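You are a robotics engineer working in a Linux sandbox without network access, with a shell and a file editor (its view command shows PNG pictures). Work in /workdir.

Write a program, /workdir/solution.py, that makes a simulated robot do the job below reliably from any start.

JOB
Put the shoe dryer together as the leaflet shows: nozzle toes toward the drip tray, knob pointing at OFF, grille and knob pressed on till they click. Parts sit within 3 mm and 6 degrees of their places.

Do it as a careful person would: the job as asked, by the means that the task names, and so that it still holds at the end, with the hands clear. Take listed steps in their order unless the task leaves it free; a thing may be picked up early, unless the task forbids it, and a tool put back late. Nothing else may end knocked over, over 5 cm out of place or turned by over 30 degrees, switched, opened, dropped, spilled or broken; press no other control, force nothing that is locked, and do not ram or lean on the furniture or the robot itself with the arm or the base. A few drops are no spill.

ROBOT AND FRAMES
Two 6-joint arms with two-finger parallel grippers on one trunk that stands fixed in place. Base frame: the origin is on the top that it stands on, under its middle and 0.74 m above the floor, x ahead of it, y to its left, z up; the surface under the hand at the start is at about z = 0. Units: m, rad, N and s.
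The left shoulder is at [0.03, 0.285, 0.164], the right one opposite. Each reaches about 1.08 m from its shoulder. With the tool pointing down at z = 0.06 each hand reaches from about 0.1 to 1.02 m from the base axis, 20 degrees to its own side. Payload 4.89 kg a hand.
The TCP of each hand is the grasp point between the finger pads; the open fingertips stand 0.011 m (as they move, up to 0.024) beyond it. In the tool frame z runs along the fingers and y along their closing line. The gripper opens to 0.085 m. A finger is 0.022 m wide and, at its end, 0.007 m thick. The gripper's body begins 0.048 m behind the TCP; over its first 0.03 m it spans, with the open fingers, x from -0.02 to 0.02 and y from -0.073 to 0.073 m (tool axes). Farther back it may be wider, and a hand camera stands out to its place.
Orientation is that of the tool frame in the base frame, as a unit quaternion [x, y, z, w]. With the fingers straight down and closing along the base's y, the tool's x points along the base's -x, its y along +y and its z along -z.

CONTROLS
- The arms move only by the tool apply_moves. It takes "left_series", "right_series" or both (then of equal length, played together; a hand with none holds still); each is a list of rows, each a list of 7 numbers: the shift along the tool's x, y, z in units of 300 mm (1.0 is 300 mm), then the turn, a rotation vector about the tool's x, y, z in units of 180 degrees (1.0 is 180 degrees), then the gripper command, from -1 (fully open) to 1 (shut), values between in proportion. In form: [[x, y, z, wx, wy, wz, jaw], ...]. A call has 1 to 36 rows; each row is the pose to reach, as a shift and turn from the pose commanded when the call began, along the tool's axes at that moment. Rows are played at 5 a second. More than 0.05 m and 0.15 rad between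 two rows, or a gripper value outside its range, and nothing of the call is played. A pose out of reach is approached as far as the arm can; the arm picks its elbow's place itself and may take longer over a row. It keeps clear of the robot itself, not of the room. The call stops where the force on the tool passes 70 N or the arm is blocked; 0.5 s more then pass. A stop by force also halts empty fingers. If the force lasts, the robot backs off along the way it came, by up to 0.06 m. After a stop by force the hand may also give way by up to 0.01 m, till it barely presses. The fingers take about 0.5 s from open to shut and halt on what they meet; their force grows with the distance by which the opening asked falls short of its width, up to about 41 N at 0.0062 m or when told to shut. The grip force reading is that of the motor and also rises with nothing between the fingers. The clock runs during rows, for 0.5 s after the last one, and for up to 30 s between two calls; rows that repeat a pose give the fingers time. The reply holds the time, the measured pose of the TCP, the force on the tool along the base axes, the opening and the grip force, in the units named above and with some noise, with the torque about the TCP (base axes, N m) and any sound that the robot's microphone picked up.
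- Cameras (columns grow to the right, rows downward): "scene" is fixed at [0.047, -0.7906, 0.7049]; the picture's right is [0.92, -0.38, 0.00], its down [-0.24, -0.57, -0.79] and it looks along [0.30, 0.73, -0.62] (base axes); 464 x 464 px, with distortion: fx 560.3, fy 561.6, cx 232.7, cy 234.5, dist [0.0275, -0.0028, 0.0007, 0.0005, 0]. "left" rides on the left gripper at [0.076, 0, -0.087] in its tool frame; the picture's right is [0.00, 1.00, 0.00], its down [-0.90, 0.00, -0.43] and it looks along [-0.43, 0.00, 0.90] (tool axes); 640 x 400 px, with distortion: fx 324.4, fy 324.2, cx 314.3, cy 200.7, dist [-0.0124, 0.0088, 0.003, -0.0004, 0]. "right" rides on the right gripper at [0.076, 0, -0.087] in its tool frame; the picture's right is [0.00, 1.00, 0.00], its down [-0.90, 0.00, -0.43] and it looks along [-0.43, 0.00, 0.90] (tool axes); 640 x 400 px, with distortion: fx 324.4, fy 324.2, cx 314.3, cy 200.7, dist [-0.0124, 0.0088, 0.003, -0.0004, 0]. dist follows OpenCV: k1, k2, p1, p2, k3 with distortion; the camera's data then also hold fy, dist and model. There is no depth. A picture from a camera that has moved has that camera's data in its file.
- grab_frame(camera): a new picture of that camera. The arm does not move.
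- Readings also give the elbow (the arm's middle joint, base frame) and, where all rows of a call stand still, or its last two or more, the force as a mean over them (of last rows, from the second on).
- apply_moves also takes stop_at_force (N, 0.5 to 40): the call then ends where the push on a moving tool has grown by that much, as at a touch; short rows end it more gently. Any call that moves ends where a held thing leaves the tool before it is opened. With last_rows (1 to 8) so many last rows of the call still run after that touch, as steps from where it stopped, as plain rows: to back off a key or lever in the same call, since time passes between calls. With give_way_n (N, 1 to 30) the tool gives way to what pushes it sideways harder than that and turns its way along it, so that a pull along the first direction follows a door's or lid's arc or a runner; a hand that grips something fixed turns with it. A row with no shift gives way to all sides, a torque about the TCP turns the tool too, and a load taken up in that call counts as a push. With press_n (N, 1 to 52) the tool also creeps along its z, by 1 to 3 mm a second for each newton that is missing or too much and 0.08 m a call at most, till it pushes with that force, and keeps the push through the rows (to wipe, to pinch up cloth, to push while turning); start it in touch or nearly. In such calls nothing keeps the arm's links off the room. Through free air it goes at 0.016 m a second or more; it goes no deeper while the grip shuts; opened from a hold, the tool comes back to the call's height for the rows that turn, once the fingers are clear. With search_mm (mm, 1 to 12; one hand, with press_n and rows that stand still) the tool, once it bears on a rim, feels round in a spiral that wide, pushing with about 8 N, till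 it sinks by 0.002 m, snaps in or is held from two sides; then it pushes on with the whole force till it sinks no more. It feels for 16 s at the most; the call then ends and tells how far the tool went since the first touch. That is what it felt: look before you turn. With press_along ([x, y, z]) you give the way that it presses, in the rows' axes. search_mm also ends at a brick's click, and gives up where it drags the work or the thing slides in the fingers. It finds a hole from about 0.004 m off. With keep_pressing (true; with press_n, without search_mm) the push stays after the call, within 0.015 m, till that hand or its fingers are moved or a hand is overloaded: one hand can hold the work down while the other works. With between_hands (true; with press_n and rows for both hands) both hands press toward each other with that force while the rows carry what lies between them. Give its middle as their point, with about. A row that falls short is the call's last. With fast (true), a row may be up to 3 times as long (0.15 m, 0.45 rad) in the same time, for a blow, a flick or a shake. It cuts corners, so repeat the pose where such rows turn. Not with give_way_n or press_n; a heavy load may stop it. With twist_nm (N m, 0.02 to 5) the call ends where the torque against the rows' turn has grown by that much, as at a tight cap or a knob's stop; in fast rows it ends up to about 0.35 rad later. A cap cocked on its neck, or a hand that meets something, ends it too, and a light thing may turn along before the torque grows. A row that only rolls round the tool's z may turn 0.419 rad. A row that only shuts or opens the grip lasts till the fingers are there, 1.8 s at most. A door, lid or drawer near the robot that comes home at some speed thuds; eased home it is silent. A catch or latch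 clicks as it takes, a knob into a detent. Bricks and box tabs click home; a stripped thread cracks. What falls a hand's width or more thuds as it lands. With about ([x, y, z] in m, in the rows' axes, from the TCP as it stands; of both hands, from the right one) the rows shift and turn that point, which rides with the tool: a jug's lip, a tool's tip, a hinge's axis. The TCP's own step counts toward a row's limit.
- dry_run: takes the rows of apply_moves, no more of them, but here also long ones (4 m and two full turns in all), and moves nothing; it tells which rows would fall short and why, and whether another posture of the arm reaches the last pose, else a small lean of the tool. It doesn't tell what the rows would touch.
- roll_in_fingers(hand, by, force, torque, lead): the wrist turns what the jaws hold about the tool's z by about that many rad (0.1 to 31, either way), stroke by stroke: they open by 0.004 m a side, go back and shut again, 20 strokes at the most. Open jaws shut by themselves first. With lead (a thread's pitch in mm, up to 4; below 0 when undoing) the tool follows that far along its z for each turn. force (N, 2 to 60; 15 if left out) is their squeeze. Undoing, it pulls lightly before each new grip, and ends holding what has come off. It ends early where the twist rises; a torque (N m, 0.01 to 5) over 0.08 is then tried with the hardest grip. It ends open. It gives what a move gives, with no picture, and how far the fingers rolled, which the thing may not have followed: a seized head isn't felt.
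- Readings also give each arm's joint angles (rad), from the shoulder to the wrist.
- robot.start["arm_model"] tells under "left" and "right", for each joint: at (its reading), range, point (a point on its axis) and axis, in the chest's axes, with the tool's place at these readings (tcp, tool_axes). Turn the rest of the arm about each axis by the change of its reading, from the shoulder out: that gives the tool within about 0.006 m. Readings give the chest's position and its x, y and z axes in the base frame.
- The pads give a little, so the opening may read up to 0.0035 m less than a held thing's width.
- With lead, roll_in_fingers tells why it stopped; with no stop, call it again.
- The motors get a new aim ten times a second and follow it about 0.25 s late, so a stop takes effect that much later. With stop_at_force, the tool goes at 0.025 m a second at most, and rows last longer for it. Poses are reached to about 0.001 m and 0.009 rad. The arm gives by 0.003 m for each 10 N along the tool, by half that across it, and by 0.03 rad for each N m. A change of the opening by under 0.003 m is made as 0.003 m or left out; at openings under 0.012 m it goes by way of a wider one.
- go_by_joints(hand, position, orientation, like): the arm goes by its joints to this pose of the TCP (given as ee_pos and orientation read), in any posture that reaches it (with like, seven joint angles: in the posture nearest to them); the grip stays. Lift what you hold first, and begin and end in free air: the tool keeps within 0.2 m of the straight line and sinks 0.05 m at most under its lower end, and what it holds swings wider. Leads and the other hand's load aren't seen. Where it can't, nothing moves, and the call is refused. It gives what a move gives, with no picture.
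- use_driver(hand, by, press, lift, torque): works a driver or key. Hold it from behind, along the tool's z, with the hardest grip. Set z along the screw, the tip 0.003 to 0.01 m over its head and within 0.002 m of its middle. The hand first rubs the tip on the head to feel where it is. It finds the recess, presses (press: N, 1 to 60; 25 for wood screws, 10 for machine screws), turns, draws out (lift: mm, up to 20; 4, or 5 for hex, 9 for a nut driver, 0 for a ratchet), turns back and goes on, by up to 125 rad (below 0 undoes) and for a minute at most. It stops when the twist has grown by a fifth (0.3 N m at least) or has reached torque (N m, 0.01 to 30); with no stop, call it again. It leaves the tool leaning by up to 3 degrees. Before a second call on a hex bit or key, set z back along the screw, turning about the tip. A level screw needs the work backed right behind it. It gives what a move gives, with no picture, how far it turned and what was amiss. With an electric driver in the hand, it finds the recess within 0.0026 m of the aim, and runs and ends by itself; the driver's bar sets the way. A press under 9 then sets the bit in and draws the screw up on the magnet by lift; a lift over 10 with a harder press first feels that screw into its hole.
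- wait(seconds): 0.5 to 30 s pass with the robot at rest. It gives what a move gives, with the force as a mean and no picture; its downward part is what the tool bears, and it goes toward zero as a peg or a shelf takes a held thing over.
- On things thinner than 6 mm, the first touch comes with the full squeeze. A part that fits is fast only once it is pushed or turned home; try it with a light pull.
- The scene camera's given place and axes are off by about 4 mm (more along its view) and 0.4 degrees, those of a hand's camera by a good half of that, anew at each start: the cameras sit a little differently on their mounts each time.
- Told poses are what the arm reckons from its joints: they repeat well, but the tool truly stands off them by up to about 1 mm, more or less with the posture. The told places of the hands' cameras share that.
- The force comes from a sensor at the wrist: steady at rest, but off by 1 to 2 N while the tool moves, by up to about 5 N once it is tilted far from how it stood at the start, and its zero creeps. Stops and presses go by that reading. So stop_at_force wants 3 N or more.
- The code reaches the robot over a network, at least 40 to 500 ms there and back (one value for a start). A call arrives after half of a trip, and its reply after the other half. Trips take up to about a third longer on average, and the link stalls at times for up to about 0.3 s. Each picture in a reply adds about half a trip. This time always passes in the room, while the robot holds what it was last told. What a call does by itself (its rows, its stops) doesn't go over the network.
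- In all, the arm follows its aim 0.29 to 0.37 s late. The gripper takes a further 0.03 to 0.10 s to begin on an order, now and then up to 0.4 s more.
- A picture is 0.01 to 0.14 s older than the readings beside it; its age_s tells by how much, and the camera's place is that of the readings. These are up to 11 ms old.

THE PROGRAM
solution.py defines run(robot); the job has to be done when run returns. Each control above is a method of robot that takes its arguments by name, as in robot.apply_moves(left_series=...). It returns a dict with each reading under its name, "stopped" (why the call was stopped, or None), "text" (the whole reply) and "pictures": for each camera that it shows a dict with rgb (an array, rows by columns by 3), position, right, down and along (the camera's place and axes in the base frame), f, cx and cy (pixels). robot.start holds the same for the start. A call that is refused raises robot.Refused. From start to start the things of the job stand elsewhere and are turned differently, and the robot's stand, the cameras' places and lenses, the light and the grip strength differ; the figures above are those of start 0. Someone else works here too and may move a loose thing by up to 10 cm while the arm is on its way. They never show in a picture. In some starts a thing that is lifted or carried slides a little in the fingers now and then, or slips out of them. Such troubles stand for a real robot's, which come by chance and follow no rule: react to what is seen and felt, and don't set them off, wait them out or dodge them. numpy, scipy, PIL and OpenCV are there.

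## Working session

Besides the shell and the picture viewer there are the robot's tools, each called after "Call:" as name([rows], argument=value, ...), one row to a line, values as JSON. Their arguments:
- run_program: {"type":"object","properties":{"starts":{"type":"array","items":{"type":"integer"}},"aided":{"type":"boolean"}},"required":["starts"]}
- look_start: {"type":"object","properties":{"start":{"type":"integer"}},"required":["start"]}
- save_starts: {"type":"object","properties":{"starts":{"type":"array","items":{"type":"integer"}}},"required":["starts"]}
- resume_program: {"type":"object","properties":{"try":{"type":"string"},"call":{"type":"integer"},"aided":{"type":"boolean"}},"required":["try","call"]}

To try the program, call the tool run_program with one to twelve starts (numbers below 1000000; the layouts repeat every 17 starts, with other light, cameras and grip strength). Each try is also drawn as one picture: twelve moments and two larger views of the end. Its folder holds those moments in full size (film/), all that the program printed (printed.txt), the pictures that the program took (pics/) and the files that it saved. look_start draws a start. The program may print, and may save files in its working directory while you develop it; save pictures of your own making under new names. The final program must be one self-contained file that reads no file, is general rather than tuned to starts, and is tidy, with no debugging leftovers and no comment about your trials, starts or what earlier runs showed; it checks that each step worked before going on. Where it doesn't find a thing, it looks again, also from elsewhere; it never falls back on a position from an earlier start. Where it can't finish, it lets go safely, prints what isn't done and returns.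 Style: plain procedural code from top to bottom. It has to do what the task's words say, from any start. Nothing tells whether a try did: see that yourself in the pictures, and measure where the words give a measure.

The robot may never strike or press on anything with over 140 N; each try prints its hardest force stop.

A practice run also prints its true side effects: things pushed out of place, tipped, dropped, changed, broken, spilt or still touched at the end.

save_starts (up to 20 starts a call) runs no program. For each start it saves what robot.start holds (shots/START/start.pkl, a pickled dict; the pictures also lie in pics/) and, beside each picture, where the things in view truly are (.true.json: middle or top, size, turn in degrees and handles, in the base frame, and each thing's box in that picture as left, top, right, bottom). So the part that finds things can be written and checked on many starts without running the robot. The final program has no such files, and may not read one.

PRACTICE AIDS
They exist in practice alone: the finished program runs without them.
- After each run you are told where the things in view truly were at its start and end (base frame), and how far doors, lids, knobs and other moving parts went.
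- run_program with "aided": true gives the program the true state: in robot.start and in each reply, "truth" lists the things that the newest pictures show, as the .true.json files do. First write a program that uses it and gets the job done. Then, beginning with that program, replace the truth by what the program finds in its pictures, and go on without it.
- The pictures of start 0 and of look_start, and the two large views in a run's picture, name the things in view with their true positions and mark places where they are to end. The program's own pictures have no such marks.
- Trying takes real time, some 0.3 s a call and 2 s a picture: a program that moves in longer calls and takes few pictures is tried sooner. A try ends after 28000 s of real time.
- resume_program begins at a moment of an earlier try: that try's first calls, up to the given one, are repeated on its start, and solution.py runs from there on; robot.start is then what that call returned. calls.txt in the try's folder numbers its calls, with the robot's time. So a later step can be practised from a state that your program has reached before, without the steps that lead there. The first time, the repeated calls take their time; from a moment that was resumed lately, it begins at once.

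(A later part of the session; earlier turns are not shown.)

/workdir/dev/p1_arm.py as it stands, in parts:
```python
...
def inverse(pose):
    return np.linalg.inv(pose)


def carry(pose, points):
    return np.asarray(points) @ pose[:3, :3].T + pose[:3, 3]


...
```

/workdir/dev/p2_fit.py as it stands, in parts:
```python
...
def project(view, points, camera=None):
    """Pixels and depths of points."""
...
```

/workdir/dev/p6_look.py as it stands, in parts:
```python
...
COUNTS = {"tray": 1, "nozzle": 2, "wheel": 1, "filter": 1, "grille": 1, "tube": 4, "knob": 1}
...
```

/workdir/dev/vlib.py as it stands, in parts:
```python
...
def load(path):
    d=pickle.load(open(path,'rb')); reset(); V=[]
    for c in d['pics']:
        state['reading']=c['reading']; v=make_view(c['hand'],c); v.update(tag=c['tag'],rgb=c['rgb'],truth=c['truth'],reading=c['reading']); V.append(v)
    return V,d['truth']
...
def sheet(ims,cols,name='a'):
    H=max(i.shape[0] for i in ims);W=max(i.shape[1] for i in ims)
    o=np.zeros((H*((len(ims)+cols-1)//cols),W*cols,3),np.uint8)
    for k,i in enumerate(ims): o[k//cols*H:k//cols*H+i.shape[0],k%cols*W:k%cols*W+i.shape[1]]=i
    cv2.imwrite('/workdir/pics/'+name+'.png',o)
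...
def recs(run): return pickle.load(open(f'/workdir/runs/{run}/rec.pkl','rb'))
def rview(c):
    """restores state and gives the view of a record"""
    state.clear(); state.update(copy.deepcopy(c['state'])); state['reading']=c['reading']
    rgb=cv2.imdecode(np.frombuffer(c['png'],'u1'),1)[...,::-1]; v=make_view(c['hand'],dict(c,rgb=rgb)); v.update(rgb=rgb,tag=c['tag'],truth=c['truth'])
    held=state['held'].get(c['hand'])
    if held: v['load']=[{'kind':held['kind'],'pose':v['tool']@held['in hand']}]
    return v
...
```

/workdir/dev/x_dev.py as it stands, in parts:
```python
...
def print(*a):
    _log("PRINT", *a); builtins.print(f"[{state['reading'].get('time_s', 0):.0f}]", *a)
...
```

Call:
run_program(starts=[0,1,2,3,4,5,6,7,8,13,14,16], aided=true)

```text
start 0: the program ran to its end; ended at 831 s after 365 calls; force stops 0; side effects: none; picture: runs/020_start0/film.png
truly, at the start (base frame, m): dryer body middle [0.316, -0.023, 0.04], turned -87.0 degrees; charcoal filter middle [0.459, 0.239, 0.027], turned 162.0 degrees; drip tray middle [0.409, 0.37, 0.011], turned 1.0 degrees; air tube middle [0.353, 0.224, 0.048], turned -170.0 degrees; air tube middle [0.47, -0.117, 0.048], turned 15.0 degrees; air tube middle [0.164, 0.084, 0.048], turned -147.0 degrees; shoe nozzle middle [0.47, -0.211, 0.049], turned 27.0 degrees; shoe nozzle middle [0.414, -0.324, 0.049], turned -156.0 degrees; fan grille middle [0.205, -0.334, 0.012], turned -172.0 degrees; timer knob middle [0.441, -0.432, 0.01], turned -141.0 degrees; dryer leaflet middle [0.617, -0.047, 0.133], turned -90.0 degrees
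truly, at the end (base frame, m): dryer body middle [0.316, -0.023, 0.04], turned -87.0 degrees; fan wheel middle [0.346, -0.021, 0.036], turned 117.0 degrees; charcoal filter middle [0.342, 0.049, 0.049], turned 93.0 degrees; drip tray middle [0.257, -0.025, 0.025], turned 93.0 degrees; air tube middle [0.216, 0.242, 0.018], turned -26.0 degrees; air tube middle [0.353, 0.211, 0.048], turned -170.0 degrees; air tube middle [0.445, -0.06, 0.018], turned -48.0 degrees; air tube middle [0.108, -0.243, 0.018], turned -52.0 degrees; shoe nozzle middle [0.479, -0.206, 0.049], turned 27.0 degrees; shoe nozzle middle [0.4, -0.212, 0.028], turned -101.0 degrees; fan grille middle [0.346, -0.021, 0.066], turned -146.0 degrees; timer knob middle [0.339, -0.092, 0.07], turned -86.0 degrees; dryer leaflet middle [0.617, -0.047, 0.133], turned -90.0 degrees
7 drops

start 1: the program ran to its end; ended at 660 s after 328 calls; force stops 0; side effects: none; picture: runs/020_start1/film.png
truly, at the start (base frame, m): dryer body middle [0.283, 0.043, 0.04], turned -88.0 degrees; fan wheel middle [0.097, -0.133, 0.014], turned 9.0 degrees; charcoal filter middle [0.177, 0.339, 0.027], turned 3.0 degrees; drip tray middle [0.29, 0.404, 0.011], turned -68.0 degrees; air tube middle [0.459, 0.058, 0.048], turned -26.0 degrees; air tube middle [0.455, 0.24, 0.048], turned -24.0 degrees; air tube middle [0.479, -0.102, 0.048], turned 149.0 degrees; air tube middle [0.452, 0.397, 0.048], turned -168.0 degrees; shoe nozzle middle [0.397, -0.197, 0.049], turned 136.0 degrees; shoe nozzle middle [0.36, -0.345, 0.049], turned -37.0 degrees; fan grille middle [0.127, -0.254, 0.012], turned -125.0 degrees; timer knob middle [0.2, -0.381, 0.01], turned -4.0 degrees; dryer leaflet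 middle [0.617, 0.053, 0.133], turned -90.0 degrees
truly, at the end (base frame, m): dryer body middle [0.283, 0.043, 0.04], turned -88.0 degrees; fan wheel middle [0.314, 0.044, 0.036], turned 5.0 degrees; charcoal filter middle [0.311, 0.114, 0.049], turned -88.0 degrees; drip tray middle [0.224, 0.041, 0.025], turned -88.0 degrees; air tube middle [0.461, 0.059, 0.048], turned -26.0 degrees; air tube middle [0.306, 0.161, 0.128], turned -24.0 degrees; air tube middle [0.451, -0.098, 0.048], turned 149.0 degrees; air tube middle [0.403, 0.057, 0.095], turned 154.0 degrees; shoe nozzle middle [0.093, 0.075, 0.029], turned 146.0 degrees; shoe nozzle middle [0.322, 0.017, 0.113], turned -57.0 degrees; fan grille middle [0.313, 0.044, 0.066], turned -95.0 degrees; timer knob middle [0.305, -0.027, 0.07], turned -89.0 degrees; dryer leaflet middle [0.617, 0.053, 0.133], turned -90.0 degrees
5 drops

start 2: the program ran to its end; ended at 972 s after 371 calls; force stops 0; side effects: none; picture: runs/020_start2/film.png
truly, at the start (base frame, m): dryer body middle [0.304, -0.052, 0.04], turned -91.0 degrees; fan wheel middle [0.483, -0.354, 0.014], turned -7.0 degrees; charcoal filter middle [0.536, 0.232, 0.027], turned -128.0 degrees; drip tray middle [0.259, 0.277, 0.011], turned -77.0 degrees; air tube middle [0.354, 0.402, 0.048], turned -94.0 degrees; air tube middle [0.366, 0.327, 0.048], turned 113.0 degrees; air tube middle [0.15, 0.322, 0.048], turned 80.0 degrees; air tube middle [0.544, 0.306, 0.048], turned 0.0 degrees; shoe nozzle middle [0.328, -0.332, 0.049], turned 133.0 degrees; shoe nozzle middle [0.357, -0.48, 0.049], turned 84.0 degrees; timer knob middle [0.208, -0.419, 0.01], turned 8.0 degrees; dryer leaflet middle [0.563,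 -0.061, 0.133], turned -91.0 degrees
truly, at the end (base frame, m): dryer body middle [0.304, -0.052, 0.04], turned -91.0 degrees; fan wheel middle [0.559, -0.339, 0.014], turned -7.0 degrees; charcoal filter middle [0.336, 0.018, 0.049], turned -91.0 degrees; drip tray middle [0.259, 0.194, 0.036], turned -99.0 degrees; air tube middle [0.328, -0.131, 0.092], turned -91.0 degrees; air tube middle [0.338, -0.057, 0.07], turned 114.0 degrees; air tube middle [0.052, 0.161, 0.018], turned -127.0 degrees; air tube middle [0.342, 0.148, 0.018], turned -20.0 degrees; shoe nozzle middle [0.432, -0.212, 0.028], turned 164.0 degrees; shoe nozzle middle [0.319, 0.219, 0.03], turned 127.0 degrees; fan grille middle [0.23, -0.177, 0.036], turned 90.0 degrees; timer knob middle [0.228, -0.262, 0.01], turned 35.0 degrees; dryer leaflet middle [0.563, -0.061, 0.133], turned -91.0 degrees
[185] the wheel is not in the fingers
[294] no way to the grille
[310] no way to the grille
10 drops

start 3: the program ran to its end; ended at 915 s after 386 calls; force stops 0; side effects: none; picture: runs/020_start3/film.png
truly, at the start (base frame, m): dryer body middle [0.283, -0.074, 0.04], turned -95.0 degrees; fan wheel middle [0.075, -0.283, 0.014], turned -157.0 degrees; charcoal filter middle [0.432, 0.142, 0.027], turned 175.0 degrees; drip tray middle [0.107, 0.201, 0.011], turned -101.0 degrees; air tube middle [0.492, 0.274, 0.048], turned -7.0 degrees; air tube middle [0.44, 0.01, 0.048], turned -159.0 degrees; air tube middle [0.373, 0.295, 0.048], turned -148.0 degrees; air tube middle [0.387, 0.221, 0.048], turned -86.0 degrees; shoe nozzle middle [0.448, -0.259, 0.049], turned -42.0 degrees; shoe nozzle middle [0.401, -0.438, 0.049], turned 0.0 degrees; fan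 grille middle [0.273, -0.361, 0.012], turned 62.0 degrees; timer knob middle [0.177, -0.371, 0.01], turned -44.0 degrees; dryer leaflet middle [0.617, -0.047, 0.133], turned -90.0 degrees
truly, at the end (base frame, m): dryer body middle [0.283, -0.074, 0.04], turned -95.0 degrees; fan wheel middle [0.121, -0.214, 0.014], turned -158.0 degrees; charcoal filter middle [0.422, 0.002, 0.027], turned -168.0 degrees; drip tray middle [0.143, 0.049, 0.011], turned -117.0 degrees; air tube middle [0.354, -0.076, 0.108], turned -8.0 degrees; air tube middle [0.449, 0.008, 0.048], turned -168.0 degrees; air tube middle [0.332, -0.001, 0.108], turned -152.0 degrees; air tube middle [0.368, 0.168, 0.048], turned -85.0 degrees; shoe nozzle middle [0.101, -0.144, 0.028], turned 121.0 degrees; shoe nozzle middle [0.191, -0.559, 0.029], turned 154.0 degrees; fan grille middle [0.296, -0.194, 0.092], turned 60.0 degrees; timer knob middle [0.118, -0.093, 0.01], turned 58.0 degrees
[194] the wheel is not in the fingers
[228] no way to the knob
[313] no way
[421] no way
[632] the tube is not where it was
10 drops

start 4: the program ran to its end; ended at 911 s after 381 calls; force stops 0; side effects: none; picture: runs/020_start4/film.png
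truly, at the start (base frame, m): dryer body middle [0.303, -0.047, 0.04], turned -90.0 degrees; charcoal filter middle [0.185, 0.382, 0.027], turned 90.0 degrees; drip tray middle [0.202, 0.211, 0.011], turned 25.0 degrees; air tube middle [0.371, 0.333, 0.048], turned -13.0 degrees; air tube middle [0.447, -0.038, 0.048], turned -162.0 degrees; air tube middle [0.439, 0.098, 0.048], turned -44.0 degrees; air tube middle [0.445, 0.23, 0.048], turned 115.0 degrees; shoe nozzle middle [0.438, -0.3, 0.049], turned 85.0 degrees; shoe nozzle middle [0.444, -0.405, 0.049], turned -66.0 degrees; fan grille middle [0.229, -0.417, 0.012], turned 170.0 degrees; timer knob middle [0.427, -0.521, 0.01], turned 45.0 degrees; dryer leaflet middle [0.617, -0.047, 0.133], turned -90.0 degrees
truly, at the end (base frame, m): dryer body middle [0.303, -0.047, 0.04], turned -90.0 degrees; fan wheel middle [0.333, -0.047, 0.036], turned -155.0 degrees; charcoal filter middle [0.294, 0.097, 0.087], turned 93.0 degrees; drip tray middle [0.205, 0.21, 0.011], turned 17.0 degrees; air tube middle [0.351, 0.181, 0.048], turned -13.0 degrees; air tube middle [0.332, -0.234, 0.018], turned -179.0 degrees; air tube middle [0.349, -0.121, 0.108], turned -42.0 degrees; air tube middle [0.445, 0.23, 0.048], turned 115.0 degrees; shoe nozzle middle [0.356, -0.523, 0.029], turned 59.0 degrees; shoe nozzle middle [0.247, -0.096, 0.045], turned -21.0 degrees; fan grille middle [0.272, -0.304, 0.013], turned -145.0 degrees; timer knob middle [0.314, -0.277, 0.01], turned -106.0 degrees; dryer leaflet middle [0.617, -0.047, 0.133], turned -90.0 degrees
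[440] the fingers met something on their way down to the tray
12 drops

start 5: the program ran to its end; ended at 783 s after 365 calls; force stops 0; side effects: none; picture: runs/020_start5/film.png
truly, at the start (base frame, m): dryer body middle [0.303, 0.053, 0.04], turned -90.0 degrees; fan wheel middle [0.354, -0.205, 0.014], turned -9.0 degrees; charcoal filter middle [0.455, 0.4, 0.027], turned 106.0 degrees; drip tray middle [0.24, 0.384, 0.011], turned -75.0 degrees; air tube middle [0.453, -0.016, 0.048], turned 141.0 degrees; air tube middle [0.109, 0.17, 0.048], turned 151.0 degrees; air tube middle [0.409, 0.268, 0.048], turned -180.0 degrees; air tube middle [0.441, 0.058, 0.048], turned -5.0 degrees; shoe nozzle middle [0.443, -0.191, 0.049], turned -7.0 degrees; shoe nozzle middle [0.504, -0.33, 0.049], turned -167.0 degrees; fan grille middle [0.199, -0.208, 0.012], turned -49.0 degrees; timer knob middle [0.362, -0.329, 0.01], turned -56.0 degrees; dryer leaflet middle [0.617, 0.053, 0.133], turned -90.0 degrees
truly, at the end (base frame, m): dryer body middle [0.303, 0.053, 0.04], turned -90.0 degrees; charcoal filter middle [0.334, 0.123, 0.049], turned 90.0 degrees; drip tray middle [0.244, 0.053, 0.025], turned -90.0 degrees; air tube middle [0.459, 0.212, 0.018], turned 59.0 degrees; air tube middle [0.174, -0.03, 0.018], turned 103.0 degrees; air tube middle [0.405, 0.066, 0.101], turned 180.0 degrees; air tube middle [0.444, 0.057, 0.048], turned -5.0 degrees; shoe nozzle middle [0.423, -0.22, 0.02], turned -103.0 degrees; shoe nozzle middle [0.457, 0.116, 0.029], turned -90.0 degrees; fan grille middle [0.333, 0.053, 0.066], turned -15.0 degrees; timer knob middle [0.323, -0.017, 0.07], turned -91.0 degrees; dryer leaflet middle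 [0.617, 0.053, 0.133], turned -90.0 degrees
[311] the tray is not in the fingers
7 drops

start 6: the program ran to its end; ended at 741 s after 337 calls; force stops 0; side effects: none; picture: runs/020_start6/film.png
truly, at the start (base frame, m): dryer body middle [0.33, -0.056, 0.04], turned -4.0 degrees; fan wheel middle [0.037, -0.28, 0.014], turned -104.0 degrees; charcoal filter middle [0.32, 0.311, 0.027], turned 63.0 degrees; drip tray middle [0.128, 0.217, 0.011], turned -143.0 degrees; air tube middle [0.477, 0.091, 0.048], turned 177.0 degrees; air tube middle [0.381, 0.236, 0.048], turned -144.0 degrees; air tube middle [0.288, 0.223, 0.048], turned -11.0 degrees; air tube middle [0.412, 0.382, 0.048], turned 125.0 degrees; shoe nozzle middle [0.246, -0.219, 0.049], turned 73.0 degrees; shoe nozzle middle [0.4, -0.291, 0.049], turned 129.0 degrees; fan grille middle [0.219, -0.349, 0.012], turned -102.0 degrees; timer knob middle [0.345, -0.465, 0.01], turned 106.0 degrees; dryer leaflet middle [0.617, -0.047, 0.133], turned -90.0 degrees
truly, at the end (base frame, m): dryer body middle [0.33, -0.056, 0.04], turned -4.0 degrees; fan wheel middle [0.239, -0.111, 0.046], turned -96.0 degrees; charcoal filter middle [0.232, 0.077, 0.035], turned -89.0 degrees; drip tray middle [0.126, 0.22, 0.011], turned -144.0 degrees; air tube middle [0.436, 0.025, 0.108], turned -146.0 degrees; air tube middle [0.335, 0.153, 0.048], turned -14.0 degrees; air tube middle [0.081, 0.181, 0.033], turned -54.0 degrees; shoe nozzle middle [0.466, -0.372, 0.02], turned 7.0 degrees; shoe nozzle middle [0.384, -0.32, 0.049], turned 94.0 degrees; fan grille middle [0.329, -0.036, 0.071], turned -94.0 degrees; timer knob middle [0.393, -0.086, 0.07], turned 49.0 degrees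; dryer leaflet middle [0.617, -0.047, 0.133], turned -90.0 degrees
11 drops

start 7: the program ran to its end; ended at 872 s after 407 calls; force stops 0; side effects: none; picture: runs/020_start7/film.png
truly, at the start (base frame, m): dryer body middle [0.303, -0.047, 0.04], turned -90.0 degrees; fan wheel middle [0.196, -0.301, 0.014], turned -175.0 degrees; charcoal filter middle [0.508, 0.206, 0.027], turned 95.0 degrees; drip tray middle [0.113, 0.125, 0.011], turned 85.0 degrees; air tube middle [0.455, -0.06, 0.048], turned -83.0 degrees; air tube middle [0.405, 0.177, 0.048], turned 88.0 degrees; air tube middle [0.429, 0.252, 0.048], turned 28.0 degrees; shoe nozzle middle [0.388, -0.284, 0.049], turned -119.0 degrees; shoe nozzle middle [0.362, -0.438, 0.049], turned 151.0 degrees; fan grille middle [0.202, -0.408, 0.012], turned -168.0 degrees; timer knob middle [0.244, -0.507, 0.01], turned 72.0 degrees; dryer leaflet middle [0.611, -0.074, 0.133], turned -86.0 degrees
truly, at the end (base frame, m): dryer body middle [0.303, -0.047, 0.04], turned -90.0 degrees; fan wheel middle [0.333, -0.047, 0.036], turned -139.0 degrees; charcoal filter middle [0.333, 0.023, 0.049], turned 90.0 degrees; drip tray middle [0.244, -0.047, 0.025], turned -90.0 degrees; air tube middle [0.385, -0.119, 0.108], turned -83.0 degrees; air tube middle [0.422, 0.178, 0.048], turned 83.0 degrees; air tube middle [0.36, 0.168, 0.026], turned -178.0 degrees; air tube middle [0.415, 0.227, 0.048], turned 28.0 degrees; shoe nozzle middle [0.134, 0.007, 0.02], turned -68.0 degrees; shoe nozzle middle [0.085, 0.028, 0.029], turned 23.0 degrees; fan grille middle [0.333, -0.047, 0.066], turned -161.0 degrees; timer knob middle [0.323, -0.117, 0.07], turned -91.0 degrees
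[546] the tube is not where it was
5 drops

start 8: the program ran to its end; ended at 797 s after 390 calls; force stops 0; side effects: none; picture: runs/020_start8/film.png
truly, at the start (base frame, m): dryer body middle [0.269, -0.003, 0.04], turned 166.0 degrees; fan wheel middle [0.222, -0.198, 0.014], turned 166.0 degrees; charcoal filter middle [0.356, 0.337, 0.027], turned -26.0 degrees; drip tray middle [0.266, 0.36, 0.011], turned -97.0 degrees; air tube middle [0.359, 0.249, 0.048], turned 41.0 degrees; air tube middle [0.369, 0.417, 0.048], turned -73.0 degrees; air tube middle [0.134, 0.233, 0.048], turned 86.0 degrees; air tube middle [0.425, 0.199, 0.048], turned -5.0 degrees; shoe nozzle middle [0.369, -0.193, 0.049], turned 96.0 degrees; shoe nozzle middle [0.387, -0.299, 0.049], turned -108.0 degrees; fan grille middle [0.109, -0.277, 0.012], turned 148.0 degrees; timer knob middle [0.454, -0.377, 0.01], turned 114.0 degrees; dryer leaflet middle [0.599, -0.016, 0.133], turned -90.0 degrees
truly, at the end (base frame, m): dryer body middle [0.269, -0.003, 0.04], turned 166.0 degrees; fan wheel middle [0.262, -0.033, 0.036], turned -179.0 degrees; charcoal filter middle [0.33, -0.049, 0.049], turned 166.0 degrees; drip tray middle [0.283, 0.055, 0.025], turned 166.0 degrees; air tube middle [0.194, 0.079, 0.063], turned -104.0 degrees; air tube middle [-0.012, 0.138, 0.018], turned -105.0 degrees; shoe nozzle middle [0.259, 0.007, 0.086], turned 101.0 degrees; shoe nozzle middle [0.376, -0.197, 0.02], turned -162.0 degrees; fan grille middle [0.262, -0.032, 0.066], turned 162.0 degrees; timer knob middle [0.196, -0.006, 0.07], turned 166.0 degrees; dryer leaflet middle [0.599, -0.016, 0.133], turned -90.0 degrees
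8 drops

start 13: the program ran to its end; ended at 637 s after 329 calls; force stops 0; side effects: none; picture: runs/020_start13/film.png
truly, at the start (base frame, m): dryer body middle [0.303, 0.053, 0.04], turned -90.0 degrees; fan wheel middle [0.128, -0.19, 0.014], turned 26.0 degrees; charcoal filter middle [0.49, 0.371, 0.027], turned 102.0 degrees; drip tray middle [0.238, 0.417, 0.011], turned -100.0 degrees; air tube middle [0.438, 0.03, 0.048], turned -170.0 degrees; air tube middle [0.355, 0.309, 0.048], turned -111.0 degrees; air tube middle [0.445, 0.289, 0.048], turned 100.0 degrees; air tube middle [0.449, 0.501, 0.048], turned 138.0 degrees; shoe nozzle middle [0.426, -0.198, 0.049], turned 50.0 degrees; shoe nozzle middle [0.389, -0.386, 0.049], turned 88.0 degrees; fan grille middle [0.259, -0.184, 0.012], turned -80.0 degrees; timer knob middle [0.248, -0.389, 0.01], turned -110.0 degrees; dryer leaflet middle [0.589, 0.016, 0.133], turned -91.0 degrees
truly, at the end (base frame, m): dryer body middle [0.303, 0.053, 0.04], turned -90.0 degrees; fan wheel middle [0.333, 0.053, 0.036], turned 57.0 degrees; charcoal filter middle [0.333, 0.123, 0.049], turned 90.0 degrees; drip tray middle [0.244, 0.053, 0.025], turned 90.0 degrees; air tube middle [0.427, 0.02, 0.048], turned -164.0 degrees; air tube middle [0.208, 0.314, 0.026], turned 38.0 degrees; air tube middle [0.441, 0.206, 0.018], turned -2.0 degrees; shoe nozzle middle [0.438, 0.112, 0.02], turned -139.0 degrees; shoe nozzle middle [0.369, -0.147, 0.049], turned 90.0 degrees; fan grille middle [0.333, 0.053, 0.066], turned -50.0 degrees; timer knob middle [0.323, -0.017, 0.07], turned -89.0 degrees; dryer leaflet middle [0.59, 0.016, 0.133], turned -91.0 degrees
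6 drops

start 14: the program ran to its end; ended at 893 s after 419 calls; force stops 0; side effects: none; picture: runs/020_start14/film.png
truly, at the start (base frame, m): dryer body middle [0.32, -0.059, 0.04], turned -89.0 degrees; fan wheel middle [0.137, -0.127, 0.014], turned -87.0 degrees; charcoal filter middle [0.319, 0.175, 0.027], turned -166.0 degrees; drip tray middle [0.197, 0.286, 0.011], turned -98.0 degrees; air tube middle [0.143, 0.106, 0.048], turned 78.0 degrees; air tube middle [0.448, 0.183, 0.048], turned 113.0 degrees; air tube middle [0.297, 0.366, 0.048], turned 42.0 degrees; air tube middle [0.465, 0.022, 0.048], turned 58.0 degrees; shoe nozzle middle [0.379, -0.283, 0.049], turned 163.0 degrees; shoe nozzle middle [0.471, -0.394, 0.049], turned 50.0 degrees; fan grille middle [0.195, -0.365, 0.012], turned -99.0 degrees; timer knob middle [0.26, -0.456, 0.01], turned -64.0 degrees; dryer leaflet middle [0.617, -0.037, 0.133], turned -88.0 degrees
truly, at the end (base frame, m): dryer body middle [0.32, -0.059, 0.04], turned -89.0 degrees; fan wheel middle [0.189, -0.111, 0.014], turned -72.0 degrees; charcoal filter middle [0.348, 0.012, 0.049], turned 91.0 degrees; drip tray middle [0.172, 0.03, 0.017], turned -97.0 degrees; air tube middle [0.128, 0.11, 0.048], turned 68.0 degrees; air tube middle [0.383, -0.08, 0.108], turned 106.0 degrees; air tube middle [0.319, 0.228, 0.048], turned 39.0 degrees; air tube middle [0.49, -0.052, 0.018], turned -23.0 degrees; shoe nozzle middle [0.076, -0.059, 0.02], turned -69.0 degrees; shoe nozzle middle [0.37, -0.031, 0.109], turned 55.0 degrees; fan grille middle [0.266, -0.16, 0.048], turned -82.0 degrees; timer knob middle [0.272, -0.267, 0.01], turned -91.0 degrees; dryer leaflet middle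 [0.617, -0.037, 0.133], turned -88.0 degrees
[395] no way to the grille
[402] no way to the grille
[697] the tube is not where it was
12 drops

start 16: the program ran to its end; ended at 889 s after 373 calls; force stops 0; side effects: none; picture: runs/020_start16/film.png
truly, at the start (base frame, m): dryer body middle [0.387, 0.062, 0.04], turned -89.0 degrees; fan wheel middle [0.16, -0.035, 0.014], turned 122.0 degrees; charcoal filter middle [0.204, 0.162, 0.027], turned 95.0 degrees; drip tray middle [0.245, 0.421, 0.011], turned -100.0 degrees; air tube middle [0.349, 0.373, 0.048], turned 138.0 degrees; air tube middle [0.437, 0.49, 0.048], turned 23.0 degrees; air tube middle [0.327, 0.466, 0.048], turned 10.0 degrees; shoe nozzle middle [0.364, -0.165, 0.049], turned 110.0 degrees; shoe nozzle middle [0.516, -0.209, 0.049], turned 14.0 degrees; timer knob middle [0.253, -0.338, 0.01], turned -164.0 degrees; dryer leaflet middle [0.61, 0.075, 0.133], turned -91.0 degrees
truly, at the end (base frame, m): dryer body middle [0.387, 0.062, 0.04], turned -89.0 degrees; fan wheel middle [0.16, -0.035, 0.014], turned 122.0 degrees; charcoal filter middle [0.415, 0.112, 0.067], turned 96.0 degrees; drip tray middle [0.272, 0.283, 0.011], turned -103.0 degrees; air tube middle [0.271, 0.154, 0.041], turned -179.0 degrees; air tube middle [0.347, 0.273, 0.018], turned -152.0 degrees; air tube middle [0.407, 0.111, 0.122], turned 25.0 degrees; air tube middle [0.394, 0.39, 0.027], turned -24.0 degrees; shoe nozzle middle [0.415, 0.054, 0.084], turned -76.0 degrees; shoe nozzle middle [0.523, 0.026, 0.08], turned -91.0 degrees; fan grille middle [0.112, -0.177, 0.012], turned 18.0 degrees; timer knob middle [0.357, -0.127, 0.01], turned -146.0 degrees; dryer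 leaflet middle [0.611, 0.075, 0.133], turned -91.0 degrees
12 drops
```

```bash
cd /workdir; export OMP_NUM_THREADS=1 OPENBLAS_NUM_THREADS=1; cat > dev/dlib.py <<'E'
exec(open('/workdir/dev/vlib.py').read())
import os
def drops(prefix=('020',)):
    """all drop records with their view records"""
    f='/workdir/dev/drops_'+'_'.join(prefix)+'.pkl'
    if os.path.exists(f): return pickle.load(open(f,'rb'))
    out=[]
    for p in prefix:
        for d in sorted(glob.glob(f'/workdir/runs/{p}_start*/drops.pkl'),key=lambda s:int(s.split('start')[1].split('/')[0])):
            run=d.split('/')[-2]; R=recs(run)
            for x in pickle.load(open(d,'rb')):
                out.append(dict(x,run=run,far=[R[k] for k in x['far']],near=[R[k] for k in x['near']]))
    pickle.dump(out,open(f,'wb')); return out
def crop(v,c,size=150,half=.065):
    p,d=project(v,np.array([c])); r=half*v['f']/d[0]; k=size/(2*r)
    M=np.array([[k,0,size/2-k*p[0,0]],[0,k,size/2-k*p[0,1]]])
    return cv2.warpAffine((255*(v['rgb'][...,::-1]/255.)**.7).astype('u1'),M,(size,size),flags=cv2.INTER_CUBIC),M
E
cat > dev/t2.py <<'E'
exec(open('/workdir/dev/dlib.py').read())
D=drops(); ims=[]
for k in COUNTS:
    row=[]
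    for i,d in enumerate(D):
        if d['kind']!=k: continue
        t=d['truth']; st=d['far'][0]['state']; b=carry(inverse(st['body']['pose']),t['centre'])
        onb=abs(b[0])<.17 and -.125<b[1]<.065
        row.append(f"{i}:{t['tilt']}{'B' if onb else ''}z{t['centre'][2]*1000:.0f}")
    print(k,' '.join(row))
E
python3 dev/t2.py
```

```text
tray 14:0z11 15:17z48 25:0z11 26:0z11 36:180z11 86:0z11 87:3z18 96:0z11 97:0z11 98:0z11
nozzle 5:88z20 6:114z28 10:136z29 11:0Bz113 20:114z28 21:104z30 30:136z29 31:114z28 41:114z28 42:136z29 43:123Bz45 48:114z28 49:88z20 50:136z29 61:0z49 65:136z29 66:88z20 72:73Bz86 73:73z26 74:88z20 79:0z49 80:88z20 91:88z20 92:0Bz109 103:119Bz86 104:68z80
wheel 33:0Bz36 54:45Bz46 81:23z25
filter 22:0z27 32:0Bz87 51:90z7 52:90z7 53:90z35 93:90Bz67
grille 13:0Bz36 24:0Bz92 35:169z13 57:16Bz71 85:48Bz48
tube 0:0z48 1:90z18 2:90z18 3:90z18 4:0z48 7:73z95 8:0z48 9:0Bz128 16:0Bz70 17:90z18 18:76Bz92 19:90z18 27:0Bz108 28:0Bz108 29:0z48 37:90z18 38:90z18 39:0Bz108 40:0z48 44:90z18 45:90z18 46:90z18 47:59z101 58:0Bz108 59:90z33 60:0z48 62:0Bz108 63:90z26 64:0z48 67:90z18 68:90z18 69:90z18 70:118Bz63 71:90z26 75:90z18 76:90z26 77:90z18 78:0z48 88:0Bz108 89:0z48 90:90z18 99:92z41 100:90z27 101:0Bz122 102:90z18
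knob 12:180z10 23:0z10 34:180z10 55:0z10 56:0Bz70 82:0z10 83:0z10 84:180z10 94:0z10 95:0z10
```

```bash
cd /workdir; export OMP_NUM_THREADS=1 OPENBLAS_NUM_THREADS=1; cat > dev/t2.py <<'E'
exec(open('/workdir/dev/dlib.py').read())
D=drops(); ims=[]
for i in [15,36,87,11,21,43,72,92,103,104,54,81,32,93,24,35,57,85,7,9,16,18,47,59,70,99,101,12,34,56]:
    d=D[i]; R=(d['near'] or d['far']); r=R[min(1,len(R)-1)]; v=rview(r); im,_=crop(v,d['truth']['centre'],200,.075 if d['kind']!='tray' else .15)
    cv2.putText(im,f"{i} {d['kind']} {d['truth']['tilt']} n{len(d['near'])}",(3,14),0,.45,(0,255,255),1); ims.append(im)
sheet(ims,6)
E
python3 dev/t2.py
```

```text
(no output)
```

View /workdir/pics/a.png

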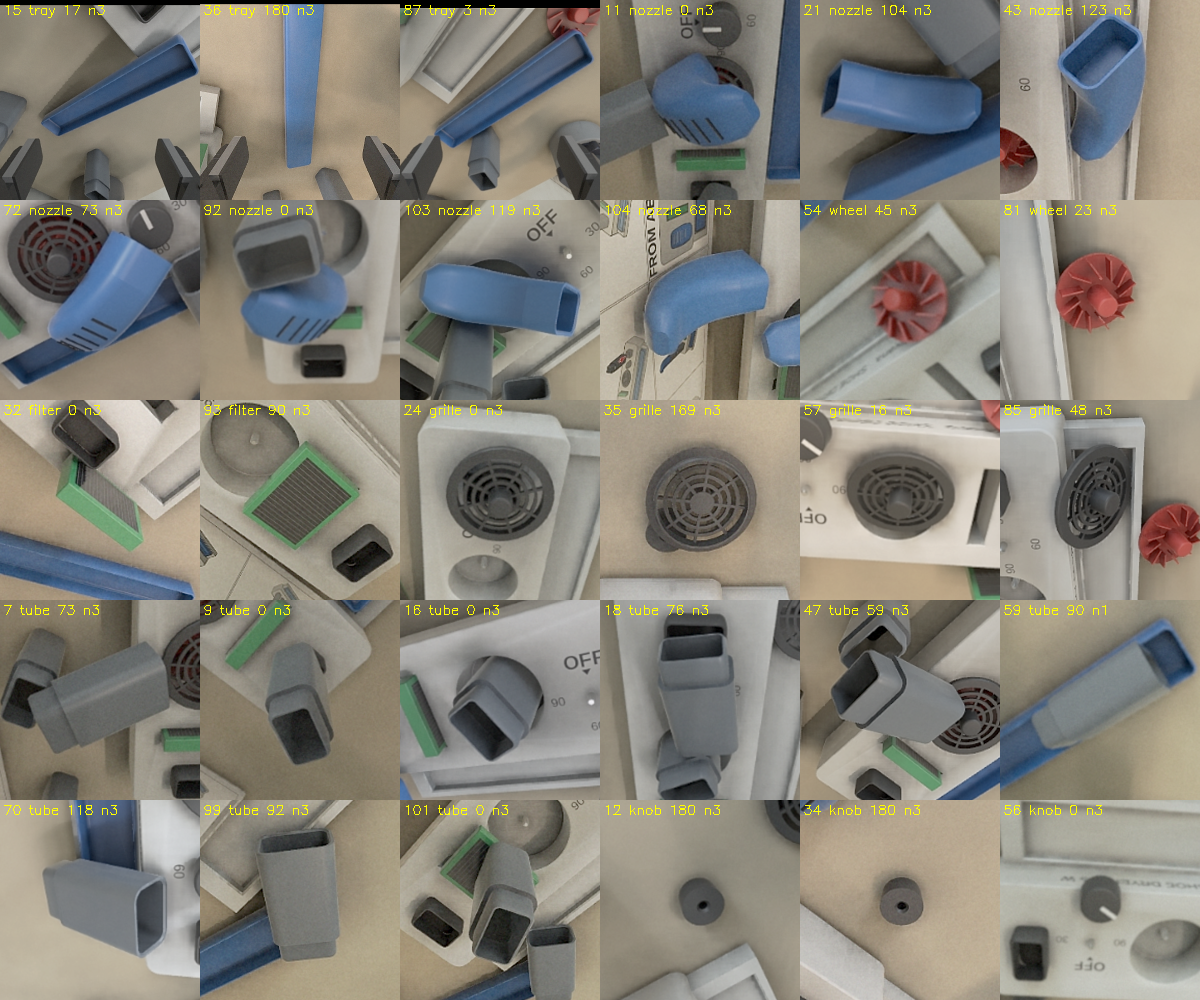

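```bash
cd /workdir; export OMP_NUM_THREADS=1 OPENBLAS_NUM_THREADS=1; cat > dev/t2.py <<'E'
exec(open('/workdir/dev/dlib.py').read())
D=drops(); ims=[]
for i,j,h in [(51,0,.05),(52,0,.05),(93,0,.05),(53,1,.05),(34,0,.03),(35,0,.05),(35,1,.05)]:
    d=D[i]; v=rview(d['near'][j]); ims.append(crop(v,d['truth']['centre'],300,h)[0])
R=recs('019_start50'); v=rview(R[26]); ims.append(crop(v,[.318,.085,.029],300,.05)[0])
sheet(ims,4)
E
python3 dev/t2.py
```

```text
(no output)
```

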